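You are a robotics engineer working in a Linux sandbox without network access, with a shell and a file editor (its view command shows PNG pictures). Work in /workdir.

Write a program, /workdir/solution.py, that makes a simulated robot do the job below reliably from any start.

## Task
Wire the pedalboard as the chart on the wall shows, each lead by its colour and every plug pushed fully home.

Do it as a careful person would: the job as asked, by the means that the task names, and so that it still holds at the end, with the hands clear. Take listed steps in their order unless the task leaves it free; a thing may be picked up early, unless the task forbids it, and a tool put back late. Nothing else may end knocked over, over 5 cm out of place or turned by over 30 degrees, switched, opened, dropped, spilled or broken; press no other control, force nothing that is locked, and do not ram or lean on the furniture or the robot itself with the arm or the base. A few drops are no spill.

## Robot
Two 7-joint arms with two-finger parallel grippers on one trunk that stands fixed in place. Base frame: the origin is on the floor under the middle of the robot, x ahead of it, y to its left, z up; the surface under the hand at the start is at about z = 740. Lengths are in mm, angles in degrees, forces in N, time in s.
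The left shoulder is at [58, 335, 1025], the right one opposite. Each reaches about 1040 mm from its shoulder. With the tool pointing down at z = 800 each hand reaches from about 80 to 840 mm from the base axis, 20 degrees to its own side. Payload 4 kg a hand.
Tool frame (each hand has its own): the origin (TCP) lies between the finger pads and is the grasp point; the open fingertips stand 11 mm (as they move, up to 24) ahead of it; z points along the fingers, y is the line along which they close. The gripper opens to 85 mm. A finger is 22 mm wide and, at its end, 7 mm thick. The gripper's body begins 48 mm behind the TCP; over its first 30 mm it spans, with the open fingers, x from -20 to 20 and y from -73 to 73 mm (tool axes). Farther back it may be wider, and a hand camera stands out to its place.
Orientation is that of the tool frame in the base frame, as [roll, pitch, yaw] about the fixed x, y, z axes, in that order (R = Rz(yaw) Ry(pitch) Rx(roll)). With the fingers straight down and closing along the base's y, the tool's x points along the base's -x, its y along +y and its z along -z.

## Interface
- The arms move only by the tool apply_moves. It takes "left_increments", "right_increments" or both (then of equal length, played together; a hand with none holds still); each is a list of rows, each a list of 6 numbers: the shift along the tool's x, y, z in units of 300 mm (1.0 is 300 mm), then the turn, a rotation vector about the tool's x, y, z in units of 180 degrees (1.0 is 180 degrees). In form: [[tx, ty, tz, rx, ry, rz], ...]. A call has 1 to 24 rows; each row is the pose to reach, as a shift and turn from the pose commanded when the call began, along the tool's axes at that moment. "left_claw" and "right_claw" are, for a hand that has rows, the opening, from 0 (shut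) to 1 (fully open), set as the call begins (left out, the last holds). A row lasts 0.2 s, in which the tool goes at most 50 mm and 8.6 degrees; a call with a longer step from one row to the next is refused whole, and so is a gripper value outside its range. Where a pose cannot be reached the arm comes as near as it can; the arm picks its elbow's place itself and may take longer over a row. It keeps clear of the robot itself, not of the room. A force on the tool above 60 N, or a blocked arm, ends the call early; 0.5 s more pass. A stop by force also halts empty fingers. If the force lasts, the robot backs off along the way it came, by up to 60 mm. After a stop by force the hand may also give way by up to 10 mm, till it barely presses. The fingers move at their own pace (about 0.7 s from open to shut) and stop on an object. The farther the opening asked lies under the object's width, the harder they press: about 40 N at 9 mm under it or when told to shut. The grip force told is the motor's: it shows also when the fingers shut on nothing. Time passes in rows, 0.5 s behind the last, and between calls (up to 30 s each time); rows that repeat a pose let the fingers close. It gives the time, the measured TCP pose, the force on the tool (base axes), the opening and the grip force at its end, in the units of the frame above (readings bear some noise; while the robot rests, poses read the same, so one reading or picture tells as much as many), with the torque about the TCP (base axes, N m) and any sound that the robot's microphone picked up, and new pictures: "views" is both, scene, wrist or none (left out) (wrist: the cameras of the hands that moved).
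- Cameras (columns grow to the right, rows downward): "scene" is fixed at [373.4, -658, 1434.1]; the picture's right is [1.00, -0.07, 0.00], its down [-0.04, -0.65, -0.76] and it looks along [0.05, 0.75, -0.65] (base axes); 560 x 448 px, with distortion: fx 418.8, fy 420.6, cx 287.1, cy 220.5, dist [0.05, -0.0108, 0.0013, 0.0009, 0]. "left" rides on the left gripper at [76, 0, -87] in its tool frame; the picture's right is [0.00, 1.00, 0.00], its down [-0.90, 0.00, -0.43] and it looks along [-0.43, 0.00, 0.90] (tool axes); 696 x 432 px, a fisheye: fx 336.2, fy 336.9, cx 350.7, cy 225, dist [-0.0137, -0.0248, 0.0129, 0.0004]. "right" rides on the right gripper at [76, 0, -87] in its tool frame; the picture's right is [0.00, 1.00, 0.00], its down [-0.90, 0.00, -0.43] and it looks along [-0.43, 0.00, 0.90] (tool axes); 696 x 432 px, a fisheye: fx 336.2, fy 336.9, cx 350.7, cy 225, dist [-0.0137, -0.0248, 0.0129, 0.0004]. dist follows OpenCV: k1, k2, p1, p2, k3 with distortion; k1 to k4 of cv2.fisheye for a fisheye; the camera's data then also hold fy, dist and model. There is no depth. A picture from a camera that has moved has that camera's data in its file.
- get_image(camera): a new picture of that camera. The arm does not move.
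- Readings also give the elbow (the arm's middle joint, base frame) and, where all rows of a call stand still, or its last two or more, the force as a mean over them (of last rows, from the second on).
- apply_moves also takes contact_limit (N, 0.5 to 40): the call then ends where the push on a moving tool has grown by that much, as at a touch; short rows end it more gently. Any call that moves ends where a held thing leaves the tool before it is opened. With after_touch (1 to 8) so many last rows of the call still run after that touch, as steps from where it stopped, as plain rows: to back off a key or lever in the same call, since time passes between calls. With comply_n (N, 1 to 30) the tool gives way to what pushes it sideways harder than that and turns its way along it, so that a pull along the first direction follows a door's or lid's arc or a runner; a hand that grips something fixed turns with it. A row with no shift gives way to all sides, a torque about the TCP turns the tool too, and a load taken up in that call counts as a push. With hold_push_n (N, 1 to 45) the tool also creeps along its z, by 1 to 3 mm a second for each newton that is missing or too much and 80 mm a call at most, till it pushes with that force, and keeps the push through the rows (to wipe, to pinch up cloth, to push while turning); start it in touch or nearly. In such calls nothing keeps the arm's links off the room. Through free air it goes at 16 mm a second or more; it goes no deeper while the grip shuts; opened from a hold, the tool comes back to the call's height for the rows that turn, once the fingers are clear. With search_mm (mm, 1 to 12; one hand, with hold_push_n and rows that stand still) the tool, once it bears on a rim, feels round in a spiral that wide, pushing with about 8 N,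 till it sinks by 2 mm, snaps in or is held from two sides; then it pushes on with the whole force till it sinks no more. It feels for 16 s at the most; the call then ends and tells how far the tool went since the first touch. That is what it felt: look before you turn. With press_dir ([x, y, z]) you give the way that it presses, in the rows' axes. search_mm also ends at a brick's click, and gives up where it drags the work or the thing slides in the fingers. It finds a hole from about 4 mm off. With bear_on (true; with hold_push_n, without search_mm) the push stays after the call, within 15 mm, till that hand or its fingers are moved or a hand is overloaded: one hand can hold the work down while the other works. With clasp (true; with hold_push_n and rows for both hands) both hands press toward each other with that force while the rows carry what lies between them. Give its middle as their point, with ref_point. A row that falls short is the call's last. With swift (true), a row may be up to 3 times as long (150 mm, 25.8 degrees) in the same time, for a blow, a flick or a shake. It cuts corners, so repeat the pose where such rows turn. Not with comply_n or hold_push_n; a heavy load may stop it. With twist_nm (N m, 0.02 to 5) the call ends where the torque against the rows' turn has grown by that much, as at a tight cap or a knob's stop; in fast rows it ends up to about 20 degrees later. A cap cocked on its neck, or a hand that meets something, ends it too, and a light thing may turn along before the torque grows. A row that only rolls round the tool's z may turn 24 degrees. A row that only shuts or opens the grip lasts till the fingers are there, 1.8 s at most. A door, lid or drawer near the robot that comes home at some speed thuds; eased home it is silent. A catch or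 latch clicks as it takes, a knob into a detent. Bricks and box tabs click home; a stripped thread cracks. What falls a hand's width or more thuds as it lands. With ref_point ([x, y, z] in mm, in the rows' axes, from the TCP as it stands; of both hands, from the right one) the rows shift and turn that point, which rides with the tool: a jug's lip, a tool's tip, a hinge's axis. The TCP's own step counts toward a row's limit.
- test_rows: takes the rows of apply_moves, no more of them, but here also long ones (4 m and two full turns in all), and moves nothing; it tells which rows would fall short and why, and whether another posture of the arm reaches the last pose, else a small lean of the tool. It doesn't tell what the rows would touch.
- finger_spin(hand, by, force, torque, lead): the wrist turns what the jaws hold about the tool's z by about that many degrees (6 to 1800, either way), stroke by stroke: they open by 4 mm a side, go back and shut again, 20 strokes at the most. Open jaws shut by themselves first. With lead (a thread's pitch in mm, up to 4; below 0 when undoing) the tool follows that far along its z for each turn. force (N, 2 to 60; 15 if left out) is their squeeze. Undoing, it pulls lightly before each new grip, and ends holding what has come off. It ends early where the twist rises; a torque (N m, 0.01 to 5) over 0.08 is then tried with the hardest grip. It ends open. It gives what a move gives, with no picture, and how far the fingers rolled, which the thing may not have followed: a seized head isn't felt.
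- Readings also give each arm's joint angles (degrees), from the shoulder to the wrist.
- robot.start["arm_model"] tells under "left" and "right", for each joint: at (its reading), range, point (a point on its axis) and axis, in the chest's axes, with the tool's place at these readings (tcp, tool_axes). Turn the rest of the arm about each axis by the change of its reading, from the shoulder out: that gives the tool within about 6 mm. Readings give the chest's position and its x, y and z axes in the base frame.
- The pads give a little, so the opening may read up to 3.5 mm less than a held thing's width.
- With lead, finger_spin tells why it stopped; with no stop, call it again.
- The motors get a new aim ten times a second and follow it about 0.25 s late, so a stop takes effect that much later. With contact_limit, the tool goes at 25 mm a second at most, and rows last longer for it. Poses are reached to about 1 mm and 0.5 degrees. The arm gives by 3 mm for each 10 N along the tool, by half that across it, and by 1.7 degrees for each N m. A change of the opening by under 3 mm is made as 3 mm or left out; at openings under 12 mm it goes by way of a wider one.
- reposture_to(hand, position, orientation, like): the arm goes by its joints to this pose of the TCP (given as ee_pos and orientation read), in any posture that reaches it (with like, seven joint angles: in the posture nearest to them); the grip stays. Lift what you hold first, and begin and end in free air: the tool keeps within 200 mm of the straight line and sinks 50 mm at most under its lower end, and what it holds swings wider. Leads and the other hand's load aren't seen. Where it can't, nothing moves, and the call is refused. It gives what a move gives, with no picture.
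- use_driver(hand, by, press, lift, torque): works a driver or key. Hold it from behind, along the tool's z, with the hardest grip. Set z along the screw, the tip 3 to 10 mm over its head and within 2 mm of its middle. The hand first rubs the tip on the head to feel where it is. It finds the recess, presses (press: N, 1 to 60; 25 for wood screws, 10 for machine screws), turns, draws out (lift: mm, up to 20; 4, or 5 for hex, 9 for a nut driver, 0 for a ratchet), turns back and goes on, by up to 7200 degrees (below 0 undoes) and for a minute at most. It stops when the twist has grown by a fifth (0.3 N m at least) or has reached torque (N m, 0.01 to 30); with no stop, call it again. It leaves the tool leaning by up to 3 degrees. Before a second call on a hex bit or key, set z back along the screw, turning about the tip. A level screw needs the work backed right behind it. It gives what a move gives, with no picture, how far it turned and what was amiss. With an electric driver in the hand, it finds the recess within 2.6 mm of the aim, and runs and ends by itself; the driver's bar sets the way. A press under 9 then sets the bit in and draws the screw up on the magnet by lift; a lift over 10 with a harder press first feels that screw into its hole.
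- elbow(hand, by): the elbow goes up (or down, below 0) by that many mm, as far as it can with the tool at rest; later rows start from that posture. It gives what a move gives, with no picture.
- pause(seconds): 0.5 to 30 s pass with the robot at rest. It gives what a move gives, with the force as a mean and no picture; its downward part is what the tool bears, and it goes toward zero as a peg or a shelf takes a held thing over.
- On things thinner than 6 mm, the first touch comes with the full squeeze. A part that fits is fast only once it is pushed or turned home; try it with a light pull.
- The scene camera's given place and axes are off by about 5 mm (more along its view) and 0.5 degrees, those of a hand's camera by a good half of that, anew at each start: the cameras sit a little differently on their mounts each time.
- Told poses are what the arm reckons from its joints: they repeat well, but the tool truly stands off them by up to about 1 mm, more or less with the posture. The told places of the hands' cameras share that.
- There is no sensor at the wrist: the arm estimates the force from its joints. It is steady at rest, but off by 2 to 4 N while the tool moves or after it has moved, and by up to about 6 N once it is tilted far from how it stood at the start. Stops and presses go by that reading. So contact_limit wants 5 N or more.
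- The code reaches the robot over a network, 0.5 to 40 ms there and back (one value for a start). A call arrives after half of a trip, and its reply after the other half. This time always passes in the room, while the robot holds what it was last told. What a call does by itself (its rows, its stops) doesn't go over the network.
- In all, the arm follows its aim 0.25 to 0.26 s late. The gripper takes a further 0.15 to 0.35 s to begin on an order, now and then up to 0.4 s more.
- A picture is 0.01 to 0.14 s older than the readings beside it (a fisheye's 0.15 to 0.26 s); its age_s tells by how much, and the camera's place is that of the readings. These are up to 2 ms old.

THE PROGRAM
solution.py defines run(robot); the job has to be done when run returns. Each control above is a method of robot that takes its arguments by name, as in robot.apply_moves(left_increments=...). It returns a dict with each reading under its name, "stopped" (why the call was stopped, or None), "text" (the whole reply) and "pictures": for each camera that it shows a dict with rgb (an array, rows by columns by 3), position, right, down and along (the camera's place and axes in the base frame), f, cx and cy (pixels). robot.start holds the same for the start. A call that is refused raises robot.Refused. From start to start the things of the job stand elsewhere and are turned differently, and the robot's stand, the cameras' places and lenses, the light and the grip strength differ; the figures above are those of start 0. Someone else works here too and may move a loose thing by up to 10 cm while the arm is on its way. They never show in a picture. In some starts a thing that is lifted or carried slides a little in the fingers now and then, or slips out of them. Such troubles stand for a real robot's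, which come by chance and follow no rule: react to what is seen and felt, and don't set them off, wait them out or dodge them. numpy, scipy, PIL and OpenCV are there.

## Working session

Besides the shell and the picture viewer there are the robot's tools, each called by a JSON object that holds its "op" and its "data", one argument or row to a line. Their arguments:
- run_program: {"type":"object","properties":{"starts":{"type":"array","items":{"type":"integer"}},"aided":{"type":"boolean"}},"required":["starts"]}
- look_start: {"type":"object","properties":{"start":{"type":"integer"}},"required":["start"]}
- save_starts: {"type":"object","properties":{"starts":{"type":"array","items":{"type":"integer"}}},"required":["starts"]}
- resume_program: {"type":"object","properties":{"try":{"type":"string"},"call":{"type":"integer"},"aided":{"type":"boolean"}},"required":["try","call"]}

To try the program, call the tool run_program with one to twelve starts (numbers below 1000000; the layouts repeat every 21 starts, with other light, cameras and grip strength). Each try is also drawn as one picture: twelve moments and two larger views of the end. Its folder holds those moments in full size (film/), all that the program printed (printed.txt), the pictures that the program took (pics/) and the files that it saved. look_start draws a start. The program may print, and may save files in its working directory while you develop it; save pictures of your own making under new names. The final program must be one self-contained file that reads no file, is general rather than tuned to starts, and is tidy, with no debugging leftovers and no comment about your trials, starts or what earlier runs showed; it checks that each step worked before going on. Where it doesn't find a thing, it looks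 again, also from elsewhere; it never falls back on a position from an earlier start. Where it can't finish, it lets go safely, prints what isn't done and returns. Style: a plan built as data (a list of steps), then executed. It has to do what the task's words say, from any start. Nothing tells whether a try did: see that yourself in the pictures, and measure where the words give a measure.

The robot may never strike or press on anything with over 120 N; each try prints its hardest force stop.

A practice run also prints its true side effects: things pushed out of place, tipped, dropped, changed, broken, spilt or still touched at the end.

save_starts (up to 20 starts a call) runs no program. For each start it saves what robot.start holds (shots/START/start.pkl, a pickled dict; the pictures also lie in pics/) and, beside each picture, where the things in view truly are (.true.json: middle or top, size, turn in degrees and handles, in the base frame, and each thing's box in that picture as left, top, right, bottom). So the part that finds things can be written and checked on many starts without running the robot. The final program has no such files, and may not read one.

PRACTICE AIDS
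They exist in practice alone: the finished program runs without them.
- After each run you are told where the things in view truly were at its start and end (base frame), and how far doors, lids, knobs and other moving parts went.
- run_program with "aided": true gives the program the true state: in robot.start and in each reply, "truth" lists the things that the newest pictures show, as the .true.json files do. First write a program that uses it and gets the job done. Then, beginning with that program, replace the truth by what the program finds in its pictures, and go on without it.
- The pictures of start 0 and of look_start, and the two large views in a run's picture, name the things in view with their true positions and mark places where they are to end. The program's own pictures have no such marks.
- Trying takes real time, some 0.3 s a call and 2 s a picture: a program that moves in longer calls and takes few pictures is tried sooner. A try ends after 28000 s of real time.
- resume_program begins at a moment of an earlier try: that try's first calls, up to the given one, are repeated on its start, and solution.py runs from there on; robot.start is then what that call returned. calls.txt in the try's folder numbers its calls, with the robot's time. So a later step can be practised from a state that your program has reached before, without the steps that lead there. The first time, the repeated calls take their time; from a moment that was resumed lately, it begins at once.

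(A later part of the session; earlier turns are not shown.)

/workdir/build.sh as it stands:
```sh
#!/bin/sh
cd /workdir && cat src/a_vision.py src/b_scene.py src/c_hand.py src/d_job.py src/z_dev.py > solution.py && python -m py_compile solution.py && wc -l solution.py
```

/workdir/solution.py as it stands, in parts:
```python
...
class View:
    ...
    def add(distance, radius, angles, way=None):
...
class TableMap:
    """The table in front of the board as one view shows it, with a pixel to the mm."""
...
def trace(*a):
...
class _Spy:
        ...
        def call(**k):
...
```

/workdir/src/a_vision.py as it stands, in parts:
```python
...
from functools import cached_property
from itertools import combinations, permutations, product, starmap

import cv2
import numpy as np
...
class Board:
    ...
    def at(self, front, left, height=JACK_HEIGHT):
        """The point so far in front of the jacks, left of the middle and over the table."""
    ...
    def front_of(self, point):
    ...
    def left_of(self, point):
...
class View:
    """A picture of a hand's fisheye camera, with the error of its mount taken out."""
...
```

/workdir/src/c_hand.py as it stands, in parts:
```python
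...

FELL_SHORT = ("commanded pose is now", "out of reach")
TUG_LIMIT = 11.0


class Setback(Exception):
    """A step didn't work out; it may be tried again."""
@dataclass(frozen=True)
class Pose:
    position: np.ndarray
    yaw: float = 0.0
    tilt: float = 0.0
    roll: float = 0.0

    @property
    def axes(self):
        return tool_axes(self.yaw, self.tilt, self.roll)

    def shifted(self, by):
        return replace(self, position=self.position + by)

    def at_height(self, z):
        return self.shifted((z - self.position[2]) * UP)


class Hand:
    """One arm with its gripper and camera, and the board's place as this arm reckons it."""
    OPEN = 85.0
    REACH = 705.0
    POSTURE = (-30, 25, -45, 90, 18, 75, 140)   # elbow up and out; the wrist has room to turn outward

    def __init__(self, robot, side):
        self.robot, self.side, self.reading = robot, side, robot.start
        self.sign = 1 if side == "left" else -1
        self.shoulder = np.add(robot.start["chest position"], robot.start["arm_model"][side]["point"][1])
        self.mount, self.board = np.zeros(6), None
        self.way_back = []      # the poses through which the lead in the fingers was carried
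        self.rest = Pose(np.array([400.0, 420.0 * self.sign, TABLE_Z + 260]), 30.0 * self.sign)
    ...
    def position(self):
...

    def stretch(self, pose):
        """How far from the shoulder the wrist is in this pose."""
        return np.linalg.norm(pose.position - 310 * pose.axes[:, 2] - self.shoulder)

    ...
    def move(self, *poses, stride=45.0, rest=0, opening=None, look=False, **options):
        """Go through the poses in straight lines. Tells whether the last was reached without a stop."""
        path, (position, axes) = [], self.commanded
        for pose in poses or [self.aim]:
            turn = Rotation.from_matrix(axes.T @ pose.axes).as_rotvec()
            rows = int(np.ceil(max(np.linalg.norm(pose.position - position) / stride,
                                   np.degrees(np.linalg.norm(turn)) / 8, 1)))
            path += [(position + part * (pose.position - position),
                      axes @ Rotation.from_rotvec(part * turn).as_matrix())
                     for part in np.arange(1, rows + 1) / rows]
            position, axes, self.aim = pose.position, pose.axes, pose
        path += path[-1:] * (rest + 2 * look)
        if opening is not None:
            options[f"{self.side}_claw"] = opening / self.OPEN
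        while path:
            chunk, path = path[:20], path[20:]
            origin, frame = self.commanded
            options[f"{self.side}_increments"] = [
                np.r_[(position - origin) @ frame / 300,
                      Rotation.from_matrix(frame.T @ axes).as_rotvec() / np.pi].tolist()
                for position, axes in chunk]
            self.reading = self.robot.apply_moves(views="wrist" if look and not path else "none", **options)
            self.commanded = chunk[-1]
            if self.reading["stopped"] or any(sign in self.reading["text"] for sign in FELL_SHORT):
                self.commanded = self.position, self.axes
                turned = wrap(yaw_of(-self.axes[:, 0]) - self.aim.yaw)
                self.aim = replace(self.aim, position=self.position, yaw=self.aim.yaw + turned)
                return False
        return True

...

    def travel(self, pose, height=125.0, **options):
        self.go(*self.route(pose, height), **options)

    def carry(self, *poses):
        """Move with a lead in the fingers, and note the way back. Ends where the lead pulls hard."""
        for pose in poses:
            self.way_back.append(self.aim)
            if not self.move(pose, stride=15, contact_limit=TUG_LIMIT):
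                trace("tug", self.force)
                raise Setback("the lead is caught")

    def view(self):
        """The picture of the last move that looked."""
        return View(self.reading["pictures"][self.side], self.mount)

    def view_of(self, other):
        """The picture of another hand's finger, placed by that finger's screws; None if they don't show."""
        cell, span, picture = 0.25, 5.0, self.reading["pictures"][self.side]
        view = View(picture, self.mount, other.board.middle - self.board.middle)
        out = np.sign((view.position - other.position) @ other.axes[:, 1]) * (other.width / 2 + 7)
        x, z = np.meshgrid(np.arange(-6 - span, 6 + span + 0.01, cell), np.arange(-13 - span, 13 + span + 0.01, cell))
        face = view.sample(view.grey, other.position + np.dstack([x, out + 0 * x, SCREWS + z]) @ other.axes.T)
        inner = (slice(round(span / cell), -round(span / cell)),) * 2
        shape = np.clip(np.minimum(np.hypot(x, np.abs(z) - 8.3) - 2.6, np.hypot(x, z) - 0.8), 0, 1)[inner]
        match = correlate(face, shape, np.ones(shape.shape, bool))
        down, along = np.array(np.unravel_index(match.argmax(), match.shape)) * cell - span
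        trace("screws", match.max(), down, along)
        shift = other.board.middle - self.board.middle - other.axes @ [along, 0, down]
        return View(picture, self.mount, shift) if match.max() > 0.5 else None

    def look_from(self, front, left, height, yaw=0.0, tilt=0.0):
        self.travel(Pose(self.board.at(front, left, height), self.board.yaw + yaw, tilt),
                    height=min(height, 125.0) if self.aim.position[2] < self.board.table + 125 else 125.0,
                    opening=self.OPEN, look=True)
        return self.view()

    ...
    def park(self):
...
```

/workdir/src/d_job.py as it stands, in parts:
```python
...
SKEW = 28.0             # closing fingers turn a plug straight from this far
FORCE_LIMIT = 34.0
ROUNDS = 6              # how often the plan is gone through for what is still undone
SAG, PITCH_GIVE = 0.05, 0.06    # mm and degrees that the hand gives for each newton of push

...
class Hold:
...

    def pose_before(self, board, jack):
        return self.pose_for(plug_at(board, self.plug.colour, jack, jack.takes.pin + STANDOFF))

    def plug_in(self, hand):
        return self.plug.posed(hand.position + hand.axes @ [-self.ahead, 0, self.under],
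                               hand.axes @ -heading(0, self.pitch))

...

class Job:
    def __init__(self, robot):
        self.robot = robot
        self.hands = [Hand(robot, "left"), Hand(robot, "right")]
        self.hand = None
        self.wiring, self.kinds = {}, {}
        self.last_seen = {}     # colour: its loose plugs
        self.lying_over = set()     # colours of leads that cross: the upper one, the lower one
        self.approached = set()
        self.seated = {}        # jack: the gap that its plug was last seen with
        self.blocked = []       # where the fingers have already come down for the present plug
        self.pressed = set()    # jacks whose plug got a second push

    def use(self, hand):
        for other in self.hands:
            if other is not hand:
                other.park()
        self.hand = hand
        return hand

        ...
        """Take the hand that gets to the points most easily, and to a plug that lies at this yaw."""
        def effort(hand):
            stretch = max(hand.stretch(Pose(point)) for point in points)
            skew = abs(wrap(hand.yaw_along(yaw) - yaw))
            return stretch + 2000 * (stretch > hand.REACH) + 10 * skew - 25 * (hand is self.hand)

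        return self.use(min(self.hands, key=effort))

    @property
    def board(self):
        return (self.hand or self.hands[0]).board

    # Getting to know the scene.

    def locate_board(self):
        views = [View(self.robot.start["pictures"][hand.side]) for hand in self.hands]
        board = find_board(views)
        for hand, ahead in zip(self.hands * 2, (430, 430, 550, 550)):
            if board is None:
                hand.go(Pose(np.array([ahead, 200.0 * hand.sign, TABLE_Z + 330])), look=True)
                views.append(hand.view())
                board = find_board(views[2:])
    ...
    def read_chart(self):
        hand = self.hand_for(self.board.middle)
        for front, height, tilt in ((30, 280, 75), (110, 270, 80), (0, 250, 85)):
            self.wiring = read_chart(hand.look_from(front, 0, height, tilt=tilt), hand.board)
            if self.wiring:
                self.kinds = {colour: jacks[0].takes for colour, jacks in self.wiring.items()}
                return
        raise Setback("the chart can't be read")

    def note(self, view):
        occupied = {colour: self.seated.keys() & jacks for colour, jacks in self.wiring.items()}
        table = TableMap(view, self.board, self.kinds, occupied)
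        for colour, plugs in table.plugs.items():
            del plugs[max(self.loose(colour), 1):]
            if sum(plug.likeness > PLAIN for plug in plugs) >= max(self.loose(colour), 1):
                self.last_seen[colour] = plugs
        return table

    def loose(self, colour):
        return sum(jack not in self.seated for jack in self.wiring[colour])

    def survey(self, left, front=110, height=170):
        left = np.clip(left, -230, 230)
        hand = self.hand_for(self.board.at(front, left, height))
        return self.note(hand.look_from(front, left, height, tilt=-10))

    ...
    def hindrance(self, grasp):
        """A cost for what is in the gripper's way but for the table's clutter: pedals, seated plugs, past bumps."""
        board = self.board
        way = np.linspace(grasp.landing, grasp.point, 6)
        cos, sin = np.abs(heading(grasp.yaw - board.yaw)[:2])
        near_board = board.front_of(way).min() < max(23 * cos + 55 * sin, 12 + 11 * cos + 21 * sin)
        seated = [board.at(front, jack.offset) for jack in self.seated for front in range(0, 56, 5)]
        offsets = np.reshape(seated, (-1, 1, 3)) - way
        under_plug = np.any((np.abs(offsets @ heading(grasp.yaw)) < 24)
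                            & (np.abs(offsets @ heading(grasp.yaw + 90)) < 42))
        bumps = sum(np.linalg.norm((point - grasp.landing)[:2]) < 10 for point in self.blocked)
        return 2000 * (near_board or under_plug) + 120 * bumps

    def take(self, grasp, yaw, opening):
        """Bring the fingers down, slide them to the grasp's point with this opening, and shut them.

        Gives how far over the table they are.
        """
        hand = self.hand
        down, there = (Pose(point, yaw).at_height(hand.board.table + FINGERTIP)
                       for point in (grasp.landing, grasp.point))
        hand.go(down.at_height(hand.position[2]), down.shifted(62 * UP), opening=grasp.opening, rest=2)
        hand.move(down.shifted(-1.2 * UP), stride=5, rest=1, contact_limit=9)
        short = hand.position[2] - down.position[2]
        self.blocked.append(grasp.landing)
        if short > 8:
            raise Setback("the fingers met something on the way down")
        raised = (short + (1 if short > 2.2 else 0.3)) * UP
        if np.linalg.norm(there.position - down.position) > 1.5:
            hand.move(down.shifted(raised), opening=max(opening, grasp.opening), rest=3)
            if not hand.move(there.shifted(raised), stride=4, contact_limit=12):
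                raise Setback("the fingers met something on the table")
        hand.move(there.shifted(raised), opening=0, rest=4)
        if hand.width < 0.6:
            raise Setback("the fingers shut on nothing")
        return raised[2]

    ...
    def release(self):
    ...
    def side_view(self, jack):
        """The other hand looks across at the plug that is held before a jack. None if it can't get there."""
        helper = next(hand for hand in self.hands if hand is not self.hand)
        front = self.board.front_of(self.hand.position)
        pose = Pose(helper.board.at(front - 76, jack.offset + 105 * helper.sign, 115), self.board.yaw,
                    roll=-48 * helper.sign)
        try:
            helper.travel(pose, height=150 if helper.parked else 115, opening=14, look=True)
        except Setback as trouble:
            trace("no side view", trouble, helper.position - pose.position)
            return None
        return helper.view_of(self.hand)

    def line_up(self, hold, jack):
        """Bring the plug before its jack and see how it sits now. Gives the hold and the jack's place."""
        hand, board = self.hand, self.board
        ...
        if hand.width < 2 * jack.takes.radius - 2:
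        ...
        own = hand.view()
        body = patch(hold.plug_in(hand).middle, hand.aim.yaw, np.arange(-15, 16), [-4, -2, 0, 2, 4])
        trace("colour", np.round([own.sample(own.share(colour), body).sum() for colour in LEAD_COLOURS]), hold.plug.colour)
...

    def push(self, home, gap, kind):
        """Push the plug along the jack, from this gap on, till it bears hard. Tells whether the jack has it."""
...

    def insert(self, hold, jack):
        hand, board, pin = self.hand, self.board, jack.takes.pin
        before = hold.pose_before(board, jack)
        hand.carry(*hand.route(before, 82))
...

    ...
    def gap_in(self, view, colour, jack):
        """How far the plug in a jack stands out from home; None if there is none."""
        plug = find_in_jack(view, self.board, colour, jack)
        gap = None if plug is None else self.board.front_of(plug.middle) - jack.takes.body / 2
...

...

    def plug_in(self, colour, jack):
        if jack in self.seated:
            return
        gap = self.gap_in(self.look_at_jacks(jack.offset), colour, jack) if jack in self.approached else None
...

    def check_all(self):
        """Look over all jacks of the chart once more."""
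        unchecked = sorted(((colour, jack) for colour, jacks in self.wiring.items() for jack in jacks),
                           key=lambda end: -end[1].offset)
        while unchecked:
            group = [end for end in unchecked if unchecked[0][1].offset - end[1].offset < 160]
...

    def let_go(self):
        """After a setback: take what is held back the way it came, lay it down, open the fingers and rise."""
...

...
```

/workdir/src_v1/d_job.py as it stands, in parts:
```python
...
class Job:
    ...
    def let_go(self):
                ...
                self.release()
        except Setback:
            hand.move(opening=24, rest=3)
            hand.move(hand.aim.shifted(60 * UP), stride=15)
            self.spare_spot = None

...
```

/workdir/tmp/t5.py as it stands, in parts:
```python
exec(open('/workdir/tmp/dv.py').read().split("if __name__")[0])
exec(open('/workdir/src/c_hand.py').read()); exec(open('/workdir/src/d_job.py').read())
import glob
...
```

View /workdir/tmp/a.png

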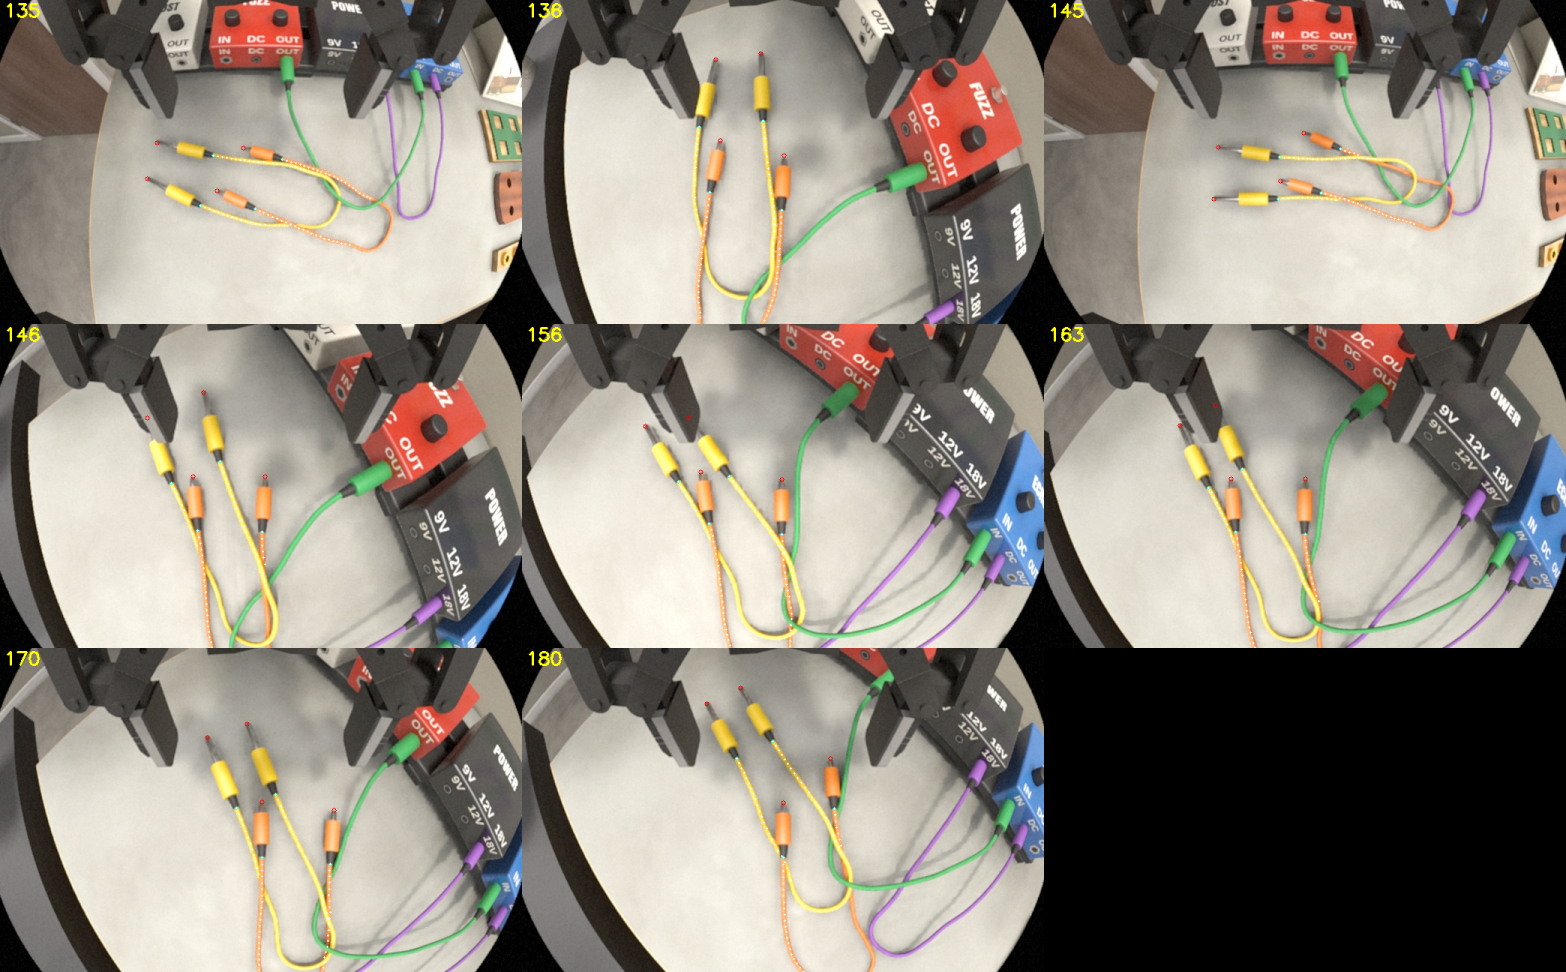

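```bash
cd /workdir && grep -h unwound runs/0[12]*/log.txt | wc -l; grep -l unwound runs/02*/log.txt | xargs; cp -r src src_v2 && python - <<'E'
p='src/c_hand.py'; s=open(p).read()
old=s[s.index("    def carry(self, *poses):"):s.index("    def view(self):")]
new='''    def carry(self, *poses):
        """Move with a lead in the fingers, and note the way back. Ends where the lead pulls hard or is lost."""
        for pose in poses:
            self.way_back.append(self.aim)
            if not self.move(pose, stride=15, contact_limit=TUG_LIMIT):
                trace("tug", self.force)
                self.move(rest=3)
                raise Setback("the lead slipped out of the fingers" if self.is_empty else "the lead is caught")

'''
s=s.replace(old,new)
old='''    def stretch(self, pose):'''
new='''    @property
    def is_empty(self):
        """Whether the fingers have shut on nothing."""
        return self.width < 0.6

'''+old
s=s.replace(old,new)
s=s.replace('''FELL_SHORT = ("commanded pose is now", "out of reach")
TUG_LIMIT = 11.0
''','''FELL_SHORT = ("commanded pose is now", "out of reach")  # how a reply says that a row wasn't reached
TUG_LIMIT = 11.0        # the hardest pull on a lead
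''')
s=s.replace('''class Pose:
    position''','''class Pose:
    """A place of the TCP, and the tool's turn as tool_axes takes it."""
    position''')
s=s.replace('''    OPEN = 85.0
    REACH = 705.0
''','''    OPEN = 85.0
    REACH = 705.0       # from the shoulder to the wrist
''')
s=s.replace('''        """Go through the poses in straight lines. Tells whether the last was reached without a stop."""
''','''        """Go through the poses in straight lines, then rest for so many rows. Tells whether nothing stopped it."""
''')
s=s.replace('''    def look_from(self, front, left, height, yaw=0.0, tilt=0.0):
        self.travel(Pose(self.board.at(front, left, height), self.board.yaw + yaw, tilt),
                    height=min(height, 125.0) if self.aim.position[2] < self.board.table + 125 else 125.0,
                    opening=self.OPEN, look=True)
''','''    def look_from(self, front, left, height, yaw=0.0, tilt=0.0):
        is_low = self.aim.position[2] < self.board.table + CRUISE
        self.travel(Pose(self.board.at(front, left, height), self.board.yaw + yaw, tilt),
                    height=min(height, CRUISE) if is_low else CRUISE, opening=self.OPEN, look=True)
''')
s=s.replace("def travel(self, pose, height=125.0, **options):","def travel(self, pose, height=CRUISE, **options):")
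s=s.replace('''TUG_LIMIT = 11.0        # the hardest pull on a lead
''','''TUG_LIMIT = 11.0        # the hardest pull on a lead
CRUISE = 125.0          # the height over the table at which an empty hand travels
''')
s=s.replace('''        view = View(picture, self.mount, other.board.middle - self.board.middle)
''','''        shift = other.board.middle - self.board.middle
        view = View(picture, self.mount, shift)
''')
s=s.replace('''        shift = other.board.middle - self.board.middle - other.axes @ [along, 0, down]
        return View(picture, self.mount, shift) if match.max() > 0.5 else None
''','''        return View(picture, self.mount, shift - other.axes @ [along, 0, down]) if match.max() > 0.5 else None
''')
open(p,'w').write(s)

p='src/d_job.py'; s=open(p).read()
s=s.replace("        if hand.width < 0.6:\n","        if hand.is_empty:\n")
old=s[s.index("    def let_go(self):"):]
new='''    def missing(self):
        """The ends of the chart that have no seated plug: colour and jack."""
        return [(colour, jack) for colour, jack in self.ends() if jack not in self.seated]

    def let_go(self):
        """After a setback: take what is held back the way it came, open the fingers and rise."""
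        hand = self.hand
        if hand is None:
            return
        way_back, hand.way_back = hand.way_back[::-1], []
        with suppress(Setback, self.robot.Refused):
            if way_back and not hand.is_empty:
                self.use(hand).move(*way_back, stride=12, contact_limit=2 * TUG_LIMIT)
        with suppress(Setback, self.robot.Refused):
            if way_back or hand.position[2] < hand.board.table + 95:
                self.release()

    def withdraw(self):
        for hand in self.hands:
            if hand.board is not None:
                hand.park()


# ---------------------------------------------------------------- the plan

ROUNDS = 6              # how often the plan is gone through for what is still undone


@dataclass(frozen=True)
class Step:
    text: str
    action: Callable
    arguments: tuple = ()
    tries: int = 2


def preparation_plan(job):
    return [
        *(Step(f"ready the {hand.side} arm", hand.unwind) for hand in job.hands),
        Step("find the pedalboard", job.locate_board),
        *(Step(f"calibrate the {hand.side} camera", job.calibrate, (hand,)) for hand in job.hands),
        Step("read the chart", job.read_chart),
        Step("find the leads", job.find_leads),
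    ]


def wiring_plan(job):
    """One step for each plug, upper leads first, and with few loose plugs left under finished leads."""
    board = job.board
    jacks = {colour: sorted(pair, key=lambda jack: jack.offset) for colour, pair in job.wiring.items()}
    lying = {colour: [plug.middle for plug in job.last_seen.get(colour, [])] for colour in jacks}

    def trouble(first, later):
        right, left = (jack.offset for jack in jacks[first])
        covered = sum(np.clip(min(board.left_of(point) - right, left - board.left_of(point)) + 25, 0, 30)
                      * np.interp(board.front_of(point), [60, 200], [1.3, 0.4]) for point in lying[later])
        return covered + 30 * ((later, first) in job.lying_over) + 12 * (right > jacks[later][0].offset)

    plan = []
    for colour in min(permutations(jacks), key=lambda order: sum(starmap(trouble, combinations(order, 2)))):
        lies_at = np.mean([board.left_of(point) for point in lying[colour]] or [0])
        goes_left = np.mean([jack.offset for jack in jacks[colour]]) > lies_at
        plan += [Step(f"plug the {colour} lead into {jack.name}", job.plug_in, (colour, jack), tries=3)
                 for jack in jacks[colour][::-1 if goes_left else 1]]
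    return plan + [Step("look over the wiring", job.check_all)]


def execute(job, step):
    """Do a step till it works or has had its tries. Tells whether it worked."""
    for _ in range(step.tries):
        try:
            trace("STEP", step.text)
            step.action(*step.arguments)
            return True
        except (Setback, job.robot.Refused, ValueError) as trouble:
            print(f"{step.text}: {trouble}")
            trace("SETBACK", trouble)
            job.let_go()
    return False


def wire(job):
    """Execute the plans. Gives what is left undone, in words."""
    for step in preparation_plan(job):
        if not execute(job, step):
            return [step.text, "plug in the leads"]
    plan = wiring_plan(job)
    for _ in range(ROUNDS):
        for step in plan:
            execute(job, step)
        if not job.missing():
            break
    return [f"plug the {colour} lead into {jack.name}" for colour, jack in job.missing()]


def run(robot):
    job = Job(robot)
    undone = wire(job)
    last = Step("take the hands away", job.withdraw)
    if not execute(job, last):
        undone.append(last.text)
    print("Not done: " + "; ".join(undone) if undone else "The pedalboard is wired.")
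'''
s=s.replace(old,new)
s=s.replace("ROUNDS = 6              # how often the plan is gone through for what is still undone\nSAG","SAG")
s=s.replace('''        unchecked = sorted(((colour, jack) for colour, jacks in self.wiring.items() for jack in jacks),
                           key=lambda end: -end[1].offset)
''','''        unchecked = sorted(self.ends(), key=lambda end: -end[1].offset)
''')
s=s.replace('''    def loose(self, colour):
''','''    def ends(self):
        """Each end of a lead in the chart: its colour and its jack."""
        return [(colour, jack) for colour, jacks in self.wiring.items() for jack in jacks]

    def loose(self, colour):
        """How many plugs of this colour are still to be seated."""
''')
s=s.replace('''    def missing(self):
        """The ends of the chart that have no seated plug: colour and jack."""
''','''    def missing(self):
        """The ends that have no seated plug."""
''')
s=s.replace('''class Job:
    def __init__''','''class Job:
    """What is known of the scene, and the actions that the plan's steps call."""

    def __init__''')
s=s.replace('''        self.hand = None
        self.wiring, self.kinds = {}, {}
        self.last_seen = {}     # colour: its loose plugs
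        self.lying_over = set()     # colours of leads that cross: the upper one, the lower one
        self.approached = set()
        self.seated = {}        # jack: the gap that its plug was last seen with
        self.blocked = []       # where the fingers have already come down for the present plug
        self.pressed = set()    # jacks whose plug got a second push
''','''        self.hand = None            # the one at work
        self.wiring = {}            # colour: its two jacks
        self.last_seen = {}         # colour: its loose plugs
        self.lying_over = set()     # colours of leads that cross: the upper one, the lower one
        self.landings = []          # where the fingers have already come down for the present plug
        self.approached = set()     # jacks that a plug was pushed at
        self.pressed = set()        # jacks whose plug got a second push
        self.seated = {}            # jack: the gap that its plug was last seen with
''')
s=s.replace("self.blocked","self.landings")
s=s.replace('''            if self.wiring:
                self.kinds = {colour: jacks[0].takes for colour, jacks in self.wiring.items()}
                return
''','''            if self.wiring:
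                return
''')
s=s.replace('''    def note(self, view):
        occupied = {colour: self.seated.keys() & jacks for colour, jacks in self.wiring.items()}
        table = TableMap(view, self.board, self.kinds, occupied)
''','''    def map_table(self, view):
        """The table as a view shows it; the loose plugs that show plainly are kept in mind."""
        kinds = {colour: jacks[0].takes for colour, jacks in self.wiring.items()}
        occupied = {colour: self.seated.keys() & jacks for colour, jacks in self.wiring.items()}
        table = TableMap(view, self.board, kinds, occupied)
''')
s=s.replace("self.note(","self.map_table(")
s=s.replace('''    def use(self, hand):
''','''    def use(self, hand):
        """Work with this hand; the other one makes room."""
''')
s=s.replace('''FORCE_LIMIT = 34.0
''','''FORCE_LIMIT = 34.0      # the hardest push on a plug
''')
s=s.replace('''    def plug_in(self, colour, jack):
        if jack in self.seated:''','''    def plug_in(self, colour, jack):
        """Get a plug of this colour home in the jack, from wherever it is now."""
        if jack in self.seated:''')
s=s.replace('''    def insert(self, hold, jack):
''','''    def insert(self, hold, jack):
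        """Carry the held plug to the jack and push it in; if it meets the rim, look again and aim a little aside."""
''')
s=s.replace('''        """How far the plug in a jack stands out from home; None if there is none."""
''','''        """How far the plug in a jack stands out, None if there is none. Notes whether it is seated."""
''')
s=s.replace("    def plug_in(self, hand):\n","    def plug_held_by(self, hand):\n").replace(".plug_in(hand)",".plug_held_by(hand)")
s=s.replace('''        except Setback as trouble:
            trace("no side view", trouble, helper.position - pose.position)
''','''        except Setback:
            trace("no side view", helper.position - pose.position)
''')
s=s.replace('''    def pose_before(self, board, jack):
''','''    def pose_before(self, board, jack):
        """The hand's pose for the last look, with the pin a little way before the jack."""
''')
s=s.replace('''        """A cost for what is in the gripper's way but for the table's clutter: pedals, seated plugs, past bumps."""''','''        """The cost of a grasp that is close to the pedals or to seated plugs, or that was already tried."""''')
s=s.replace("        bumps = sum(","        repeats = sum(").replace("+ 120 * bumps","+ 120 * repeats")
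open(p,'w').write(s)

p='src/a_vision.py'; s=open(p).read()
s=s.replace("from itertools import combinations, permutations, product, starmap\n","from itertools import combinations, permutations, product, starmap\nfrom typing import Callable\n")
open(p,'w').write(s)
E
cat > final.py <<'E'
import ast
s=''.join(open(f'/workdir/src/{n}.py').read() for n in ('a_vision','b_scene','c_hand','d_job'))
drop=set()
for n in ast.walk(ast.parse(s)):
    if isinstance(n,(ast.Expr,ast.Assign)):
        t=ast.unparse(n)
        if t.startswith(('trace(','DEBUG')): drop|=set(range(n.lineno,n.end_lineno+1))
out=''.join(l for i,l in enumerate(s.splitlines(True),1) if i not in drop)
ast.parse(out); open('/workdir/solution.py','w').write(out)
print(len(out.splitlines()),'lines; long:',[i for i,l in enumerate(out.splitlines(),1) if len(l)>120])
E
python final.py; python -m pyflakes solution.py 2>&1 | head; python -m pycodestyle --max-line-length=120 solution.py 2>&1 | head; grep -n -i -E "trace|debug|truth|start " solution.py
```

```text
4
runs/021_start3/log.txt
1368 lines; long: []
python3.13: No module named pyflakes
python3.13: No module named pycodestyle
313:        start = guess.nudged(change)
```

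```bash
cd /workdir && python - <<'E'
import ast,re,collections
s=open('solution.py').read(); T=ast.parse(s)
# unused names: locals, module-level, methods
for f in ast.walk(T):
    if isinstance(f,ast.FunctionDef):
        st={n.id for n in ast.walk(f) if isinstance(n,ast.Name) and isinstance(n.ctx,ast.Store)}|{a.arg for a in f.args.args}
        ld={n.id for n in ast.walk(f) if isinstance(n,ast.Name) and isinstance(n.ctx,ast.Load)}
        u=st-ld-{'_','self'}
        if u: print('unused local',f.name,u)
words=collections.Counter(re.findall(r'[A-Za-z_]\w*',s))
for n in ast.walk(T):
    names=[]
    if isinstance(n,(ast.FunctionDef,ast.ClassDef)): names=[n.name]
    if isinstance(n,(ast.Import,ast.ImportFrom)): names=[a.asname or a.name for a in n.names]
    if isinstance(n,ast.Attribute) and isinstance(n.ctx,ast.Store): names=[n.attr]
    if isinstance(n,ast.Name) and isinstance(n.ctx,ast.Store) and n.id.isupper(): names=[n.id]
    for k in names:
        if words[k]<2: print('unused',k)
import builtins
defined=set(dir(builtins))|{n.id for n in ast.walk(T) if isinstance(n,ast.Name) and isinstance(n.ctx,ast.Store)}|{n.name for n in ast.walk(T) if isinstance(n,(ast.FunctionDef,ast.ClassDef,ast.ExceptHandler))}|{a.arg for a in ast.walk(T) if isinstance(a,ast.arg)}|{(a.asname or a.name) for n in ast.walk(T) if isinstance(n,(ast.Import,ast.ImportFrom)) for a in n.names}
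print('undefined',{n.id for n in ast.walk(T) if isinstance(n,ast.Name)}-defined)
E
sed -n '/^# -* the job/,$p' solution.py | sed -n 70,440p
```

```text
unused run
undefined set()


class Job:
    """What is known of the scene, and the actions that the plan's steps call."""

    def __init__(self, robot):
        self.robot = robot
        self.hands = [Hand(robot, "left"), Hand(robot, "right")]
        self.hand = None            # the one at work
        self.wiring = {}            # colour: its two jacks
        self.last_seen = {}         # colour: its loose plugs
        self.lying_over = set()     # colours of leads that cross: the upper one, the lower one
        self.landings = []          # where the fingers have already come down for the present plug
        self.approached = set()     # jacks that a plug was pushed at
        self.pressed = set()        # jacks whose plug got a second push
        self.seated = {}            # jack: the gap that its plug was last seen with

    def use(self, hand):
        """Work with this hand; the other one makes room."""
        for other in self.hands:
            if other is not hand:
                other.park()
        self.hand = hand
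        return hand

    def hand_for(self, *points, yaw=0.0):
        """Take the hand that gets to the points most easily, and to a plug that lies at this yaw."""
        def effort(hand):
            stretch = max(hand.stretch(Pose(point)) for point in points)
            skew = abs(wrap(hand.yaw_along(yaw) - yaw))
            return stretch + 2000 * (stretch > hand.REACH) + 10 * skew - 25 * (hand is self.hand)

        return self.use(min(self.hands, key=effort))

    @property
    def board(self):
        return (self.hand or self.hands[0]).board

    # Getting to know the scene.

    def locate_board(self):
        views = [View(self.robot.start["pictures"][hand.side]) for hand in self.hands]
        board = find_board(views)
        for hand, ahead in zip(self.hands * 2, (430, 430, 550, 550)):
            if board is None:
                hand.go(Pose(np.array([ahead, 200.0 * hand.sign, TABLE_Z + 330])), look=True)
                views.append(hand.view())
                board = find_board(views[2:])
        if board is None:
            raise Setback("the pedalboard is not in sight")
        for hand in self.hands:
            hand.board = board

    def calibrate(self, hand):
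        self.use(hand)
        middle = np.clip(70 * hand.sign - hand.board.middle[1], -110, 110)
        views = [hand.look_from(front, middle + left, *rest) for front, left, *rest in CALIBRATION_POSES]
        pictures = [view.picture for view in views]
        result = calibrate(pictures, hand.board)
        if result is None:
            hand.board = find_board(views) or hand.board
            result = calibrate(pictures, hand.board)
        if result is None:
            raise Setback("the jacks don't show clearly")
        hand.mount, hand.board = result

    def read_chart(self):
        hand = self.hand_for(self.board.middle)
        for front, height, tilt in ((30, 280, 75), (110, 270, 80), (0, 250, 85)):
            self.wiring = read_chart(hand.look_from(front, 0, height, tilt=tilt), hand.board)
            if self.wiring:
                return
        raise Setback("the chart can't be read")

    def map_table(self, view):
        """The table as a view shows it; the loose plugs that show plainly are kept in mind."""
        kinds = {colour: jacks[0].takes for colour, jacks in self.wiring.items()}
        occupied = {colour: self.seated.keys() & jacks for colour, jacks in self.wiring.items()}
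        table = TableMap(view, self.board, kinds, occupied)
        for colour, plugs in table.plugs.items():
            del plugs[max(self.loose(colour), 1):]
            if sum(plug.likeness > PLAIN for plug in plugs) >= max(self.loose(colour), 1):
                self.last_seen[colour] = plugs
        return table

    def ends(self):
        """Each end of a lead in the chart: its colour and its jack."""
        return [(colour, jack) for colour, jacks in self.wiring.items() for jack in jacks]

    def loose(self, colour):
        """How many plugs of this colour are still to be seated."""
        return sum(jack not in self.seated for jack in self.wiring[colour])

    def survey(self, left, front=110, height=170):
        left = np.clip(left, -230, 230)
        hand = self.hand_for(self.board.at(front, left, height))
        return self.map_table(hand.look_from(front, left, height, tilt=-10))

    def find_leads(self):
        for left in (-130, 150):
            table = self.survey(left)
            self.lying_over |= {(upper, colour) for colour, plugs in table.plugs.items() for plug in plugs
                                for upper, _ in table.crossings(plug)}

    def find_plug(self, colour, jack):
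        """The loose plug that is to go into the jack."""
        known = [self.board.left_of(plug.middle) for plug in self.last_seen.get(colour, [])]
        first = np.mean(known or [jack.offset])
        side = jack.offset - np.mean([each.offset for each in self.wiring[colour]])
        faint = []
        places = ((first,), (first + 70, 170), (first - 70, 70), (-190, 140, 230), (0, 140, 230), (190, 140, 230))
        for looks, place in enumerate(places):
            table = self.survey(*place)
            plain = [plug for plug in table.plugs[colour] if plug.likeness > PLAIN]
            if len(plain) >= self.loose(colour) or plain and looks:
                return max(plain, key=lambda plug: side * self.board.left_of(plug.tail))
            faint += table.plugs[colour]
            if faint and looks >= 2:
                return max(faint, key=lambda plug: plug.likeness)
        raise Setback(f"no loose {colour} plug is in sight")

    def look_closely(self, plug):
        """Hold the camera over a plug, following it if it has moved. Gives what lies around it."""
        hand = self.hand
        for ahead, height in ((36, 104), (20, 120), (50, 112)):
            yaw = hand.yaw_across(plug.yaw) if self.lies_backward(plug) else hand.yaw_along(plug.yaw)
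            pose = Pose(plug.grip + ahead * heading(yaw), yaw, -12).at_height(hand.board.table + height)
            pose = pose.shifted(1.5 * max(hand.stretch(pose) - hand.REACH, 0) * unit(hand.shoulder - pose.position))
            hand.travel(pose, opening=hand.OPEN, look=True)
            table = self.map_table(hand.view())
            if not table.plugs[plug.colour]:
                continue
            expected = plug
            plug = min(table.plugs[plug.colour], key=lambda each: np.linalg.norm(each.middle - expected.middle))
            if np.linalg.norm(plug.middle - expected.middle) < 15 and abs(wrap(plug.yaw - expected.yaw)) < 20:
                return Surroundings(table, plug, [colour for colour in self.wiring if self.loose(colour) < 2])
        raise Setback(f"the {plug.colour} plug is no longer where it was seen")

    # Taking and laying down.

    def lies_backward(self, plug):
        """Whether the wrist can't turn far enough to take the plug the right way round."""
        return abs(wrap(self.hand.yaw_along(plug.yaw) - plug.yaw)) > SKEW

    def hindrance(self, grasp):
        """The cost of a grasp that is close to the pedals or to seated plugs, or that was already tried."""
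        board = self.board
        way = np.linspace(grasp.landing, grasp.point, 6)
        cos, sin = np.abs(heading(grasp.yaw - board.yaw)[:2])
        near_board = board.front_of(way).min() < max(23 * cos + 55 * sin, 12 + 11 * cos + 21 * sin)
        seated = [board.at(front, jack.offset) for jack in self.seated for front in range(0, 56, 5)]
        offsets = np.reshape(seated, (-1, 1, 3)) - way
        under_plug = np.any((np.abs(offsets @ heading(grasp.yaw)) < 24)
                            & (np.abs(offsets @ heading(grasp.yaw + 90)) < 42))
        repeats = sum(np.linalg.norm((point - grasp.landing)[:2]) < 10 for point in self.landings)
        return 2000 * (near_board or under_plug) + 120 * repeats

    def take(self, grasp, yaw, opening):
        """Bring the fingers down, slide them to the grasp's point with this opening, and shut them.

        Gives how far over the table they are.
        """
        hand = self.hand
        down, there = (Pose(point, yaw).at_height(hand.board.table + FINGERTIP)
                       for point in (grasp.landing, grasp.point))
        hand.go(down.at_height(hand.position[2]), down.shifted(62 * UP), opening=grasp.opening, rest=2)
        hand.move(down.shifted(-1.2 * UP), stride=5, rest=1, contact_limit=9)
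        short = hand.position[2] - down.position[2]
        self.landings.append(grasp.landing)
        if short > 8:
            raise Setback("the fingers met something on the way down")
        raised = (short + (1 if short > 2.2 else 0.3)) * UP
        if np.linalg.norm(there.position - down.position) > 1.5:
            hand.move(down.shifted(raised), opening=max(opening, grasp.opening), rest=3)
            if not hand.move(there.shifted(raised), stride=4, contact_limit=12):
                raise Setback("the fingers met something on the table")
        hand.move(there.shifted(raised), opening=0, rest=4)
        if hand.is_empty:
            raise Setback("the fingers shut on nothing")
        return raised[2]

    def lay_down(self):
        """Lower what is held to the table, release it and rise."""
        hand = self.hand
        hand.move(hand.aim.at_height(hand.board.table + FINGERTIP + 0.5), stride=5, contact_limit=9)
        self.release()

    def release(self):
        hand = self.hand
        hand.way_back.clear()
        hand.move(opening=min(max(hand.width + 8, 14), hand.OPEN), rest=3)
        hand.go(hand.aim.at_height(max(hand.position[2], hand.board.table + 100)), stride=20)

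    def draw_back(self, yaw, distance, room):
        """Just clear of the table, draw what is held back from this direction, and so far out from the board."""
        hand, board = self.hand, self.board
        lifted = hand.aim.shifted(7 * UP)
        goal = lifted.position - distance * heading(yaw)
        front = np.clip(board.front_of(goal), room, max(NEAR_LIMIT, board.front_of(lifted.position)))
        goal = board.at(front, np.clip(board.left_of(goal), -270, 250), lifted.position[2] - board.table)
        if np.linalg.norm(goal - lifted.position) > 2:
            hand.carry(lifted, replace(lifted, position=goal))

    def pick_up(self, colour, jack):
        """Take the plug for a jack by its body; if that can't be done well, first draw it clear or turn it."""
        for drags in range(4):
            plug = self.find_plug(colour, jack)
            hand = self.hand_for(plug.middle, self.board.at(15, jack.offset), yaw=plug.yaw)
            around = self.look_closely(plug)
            plug, kind = around.plug, jack.takes
            backward = self.lies_backward(plug)
            yaw = hand.yaw_across(plug.yaw) if backward else hand.yaw_along(plug.yaw)
            grasp = min(around.grasps(yaw, self.board.at(70, jack.offset, 0)),
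                        key=lambda each: each.cost + self.hindrance(each) + each.on_cable * (50 + 40 * drags))
            if grasp.on_cable:
                self.take(grasp, hand.yaw_across(grasp.yaw), grasp.opening)
                self.draw_back(grasp.yaw, 50 + 10 * drags, room=120)
                self.lay_down()
                continue
            raised = self.take(grasp, yaw, 2 * kind.radius + 10 + 0.4 * abs(wrap(yaw - plug.yaw, 180)))
            if abs(hand.width - 2 * kind.radius + 0.3) > 1 or raised > kind.radius - 2:
                raise Setback("the fingers have not got the plug alone")
            self.draw_back(plug.yaw, (kind.pin + 15) * around.is_covered(), room=kind.grip + kind.pin + 30)
            if not backward:
                return Hold(plug, kind.grip - kind.body / 2, FINGERTIP - kind.radius + raised - 0.3)
            turned = Pose(self.board.at(115, self.board.left_of(plug.middle), 40), 180.0 * hand.sign)
            hand.carry(*hand.route(turned, 70))
            self.lay_down()
        raise Setback(f"the {colour} plug can't be drawn clear")

    # Plugging in.

    def side_view(self, jack):
        """The other hand looks across at the plug that is held before a jack. None if it can't get there."""
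        helper = next(hand for hand in self.hands if hand is not self.hand)
        front = self.board.front_of(self.hand.position)
        pose = Pose(helper.board.at(front - 76, jack.offset + 105 * helper.sign, 115), self.board.yaw,
                    roll=-48 * helper.sign)
        try:
            helper.travel(pose, height=150 if helper.parked else 115, opening=14, look=True)
        except Setback:
            return None
        return helper.view_of(self.hand)

    def line_up(self, hold, jack):
        """Bring the plug before its jack and see how it sits now. Gives the hold and the jack's place."""
        hand, board = self.hand, self.board
        hand.go(hold.pose_before(board, jack), stride=10, look=True)
        if hand.width < 2 * jack.takes.radius - 2:
            raise Setback("the plug slipped out of the fingers")
        own = hand.view()
        body = patch(hold.plug_held_by(hand).middle, hand.aim.yaw, np.arange(-15, 16), [-4, -2, 0, 2, 4])
        if max(LEAD_COLOURS, key=lambda colour: own.sample(own.share(colour), body).sum()) != hold.plug.colour:
            raise Setback("another plug is in the fingers")
        beside = self.side_view(jack)
        new = beside and hold.seen_in(beside, hand)
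        seen = fit_plug(own, (new or hold).plug_held_by(hand), [3, 1, 0.1, 0.3, 0.1])
        if new is None:
            new = replace(hold, ahead=(hand.position - seen.middle) @ hand.axes[:, 0])
        hole = find_jacks(own, board, 4, [jack]).get(jack)
        aside = 0.0 if hole is None else board.left_of(hole) - board.left_of(seen.middle)
        if abs(new.pitch) > 20 or new.under > FINGERTIP - 2:
            raise Setback("the plug sits badly in the fingers")
        return new, np.clip(aside, -2.5, 2.5) * board.left

    def push(self, home, gap, kind):
        """Push the plug along the jack, from this gap on, till it bears hard. Tells whether the jack has it."""
        hand, inward = self.hand, self.board.inward
        idle = hand.force @ inward
        aim, force, snapped, seated = gap, 0.0, False, False
        while force < FORCE_LIMIT and aim > -24 and not seated:
            aim -= 12 if aim > kind.pin else 4
            pose = replace(home.shifted(SAG * force * UP - aim * inward), tilt=home.tilt + PITCH_GIVE * force)
            if not hand.move(pose, stride=2.5, rest=1):
                break
            before, gap = gap, (home.position - hand.position) @ inward
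            force = max(idle - hand.force @ inward, 0)
            snapped |= "snap" in str(hand.reading.get("heard"))
            if force > 16 and gap > kind.catch:
                break
            seated = before - gap < 0.7 and (force > 15 if snapped else force > 24 and abs(gap) < 1)
        hand.move(home.shifted(-(gap + 0.5) * inward), stride=5)
        return snapped or gap < kind.catch / 2

    def insert(self, hold, jack):
        """Carry the held plug to the jack and push it in; if it meets the rim, look again and aim a little aside."""
        hand, board, pin = self.hand, self.board, jack.takes.pin
        before = hold.pose_before(board, jack)
        hand.carry(*hand.route(before, 82))
        hand.way_back.append(before)
        for left, up in ((0, 0), (0, 2.8), (0, -2.8), (2.5, 0), (-2.5, 0)):
            hold, aside = self.line_up(hold, jack)
            home = hold.pose_for(plug_at(board, hold.plug.colour, jack))
            home = home.shifted(aside + left * board.left + (up + 0.5) * UP)
            hand.go(home.shifted(-(pin + 15) * board.inward), home.shifted(-(pin + 4) * board.inward),
                    stride=8, rest=1)
            self.approached.add(jack)
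            if self.push(home, pin + 4, jack.takes):
                return self.release()
        raise Setback(f"the plug does not go into {jack.name}")

    def look_at_jacks(self, left):
        hand = self.hand_for(self.board.at(25, left, 105))
        return hand.look_from(25, left, 105)

    def gap_in(self, view, colour, jack):
        """How far the plug in a jack stands out, None if there is none. Notes whether it is seated."""
        plug = find_in_jack(view, self.board, colour, jack)
        gap = None if plug is None else self.board.front_of(plug.middle) - jack.takes.body / 2
        self.seated.pop(jack, None)
        usual = np.median([SEATED_GAP, *self.seated.values()])
        if gap is not None and gap < usual + PLAY * (2 if jack in self.pressed else 1):
            self.seated[jack] = gap
        return gap

    def push_home(self, colour, jack, gap):
        """Take a plug that sticks part way in its jack, and push it in."""
        hand, board, kind = self.hand, self.board, jack.takes
        hold = Hold(plug_at(board, colour, jack), kind.grip - kind.body / 2, FINGERTIP - kind.radius)
        home = hold.pose_for(hold.plug)
        around = home.shifted(-gap * board.inward)
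        hand.travel(around.shifted(25 * UP), opening=2 * kind.radius + 8)
        if not hand.move(around, stride=5, contact_limit=9):
            raise Setback("the fingers met something on the way down")
        hand.move(opening=0, rest=4)
        if hand.width > kind.radius:
            self.push(home, gap, kind)
            self.pressed.add(jack)
        self.release()

    def plug_in(self, colour, jack):
        """Get a plug of this colour home in the jack, from wherever it is now."""
        if jack in self.seated:
            return
        gap = self.gap_in(self.look_at_jacks(jack.offset), colour, jack) if jack in self.approached else None
        if jack in self.seated:
            return
        if gap is None:
            self.insert(self.pick_up(colour, jack), jack)
        else:
            self.push_home(colour, jack, gap)
        self.landings.clear()
        self.gap_in(self.look_at_jacks(jack.offset), colour, jack)
        if jack not in self.seated:
            raise Setback(f"the plug is not home in {jack.name}")

    def check_all(self):
        """Look over all jacks of the chart once more."""
        unchecked = sorted(self.ends(), key=lambda end: -end[1].offset)
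        while unchecked:
            group = [end for end in unchecked if unchecked[0][1].offset - end[1].offset < 160]
            view = self.look_at_jacks(np.mean([jack.offset for _, jack in group]))
            for end in group:
                self.gap_in(view, *end)
            unchecked = unchecked[len(group):]

    def missing(self):
        """The ends that have no seated plug."""
        return [(colour, jack) for colour, jack in self.ends() if jack not in self.seated]

    def let_go(self):
        """After a setback: take what is held back the way it came, open the fingers and rise."""
        hand = self.hand
        if hand is None:
            return
        way_back, hand.way_back = hand.way_back[::-1], []
        with suppress(Setback, self.robot.Refused):
            if way_back and not hand.is_empty:
                self.use(hand).move(*way_back, stride=12, contact_limit=2 * TUG_LIMIT)
        with suppress(Setback, self.robot.Refused):
            if way_back or hand.position[2] < hand.board.table + 95:
```

```bash
cd /workdir && python - <<'E'
p='src/c_hand.py'; s=open(p).read()
s=s.replace("                self.move(rest=3)\n","                self.move(opening=0, rest=3)\n"); open(p,'w').write(s)
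p='src/d_job.py'; s=open(p).read()
old='''        if hand.width > kind.radius:
            self.push(home, gap, kind)
            self.pressed.add(jack)
        self.release()
'''
new='''        if hand.width < kind.radius:
            self.approached.discard(jack)
            raise Setback(f"no plug sticks in {jack.name}")
        self.push(home, gap, kind)
        self.pressed.add(jack)
        self.release()
'''
assert old in s; s=s.replace(old,new)
s=s.replace('''Gives the hold and the jack's place."""''','''Gives the hold, and how far to aim aside."""''')
open(p,'w').write(s)
E
python final.py && python -m py_compile solution.py && md5sum solution.py
```

```text
1370 lines; long: []
1ad98310e34070bb4168df93a61ff414  solution.py
```

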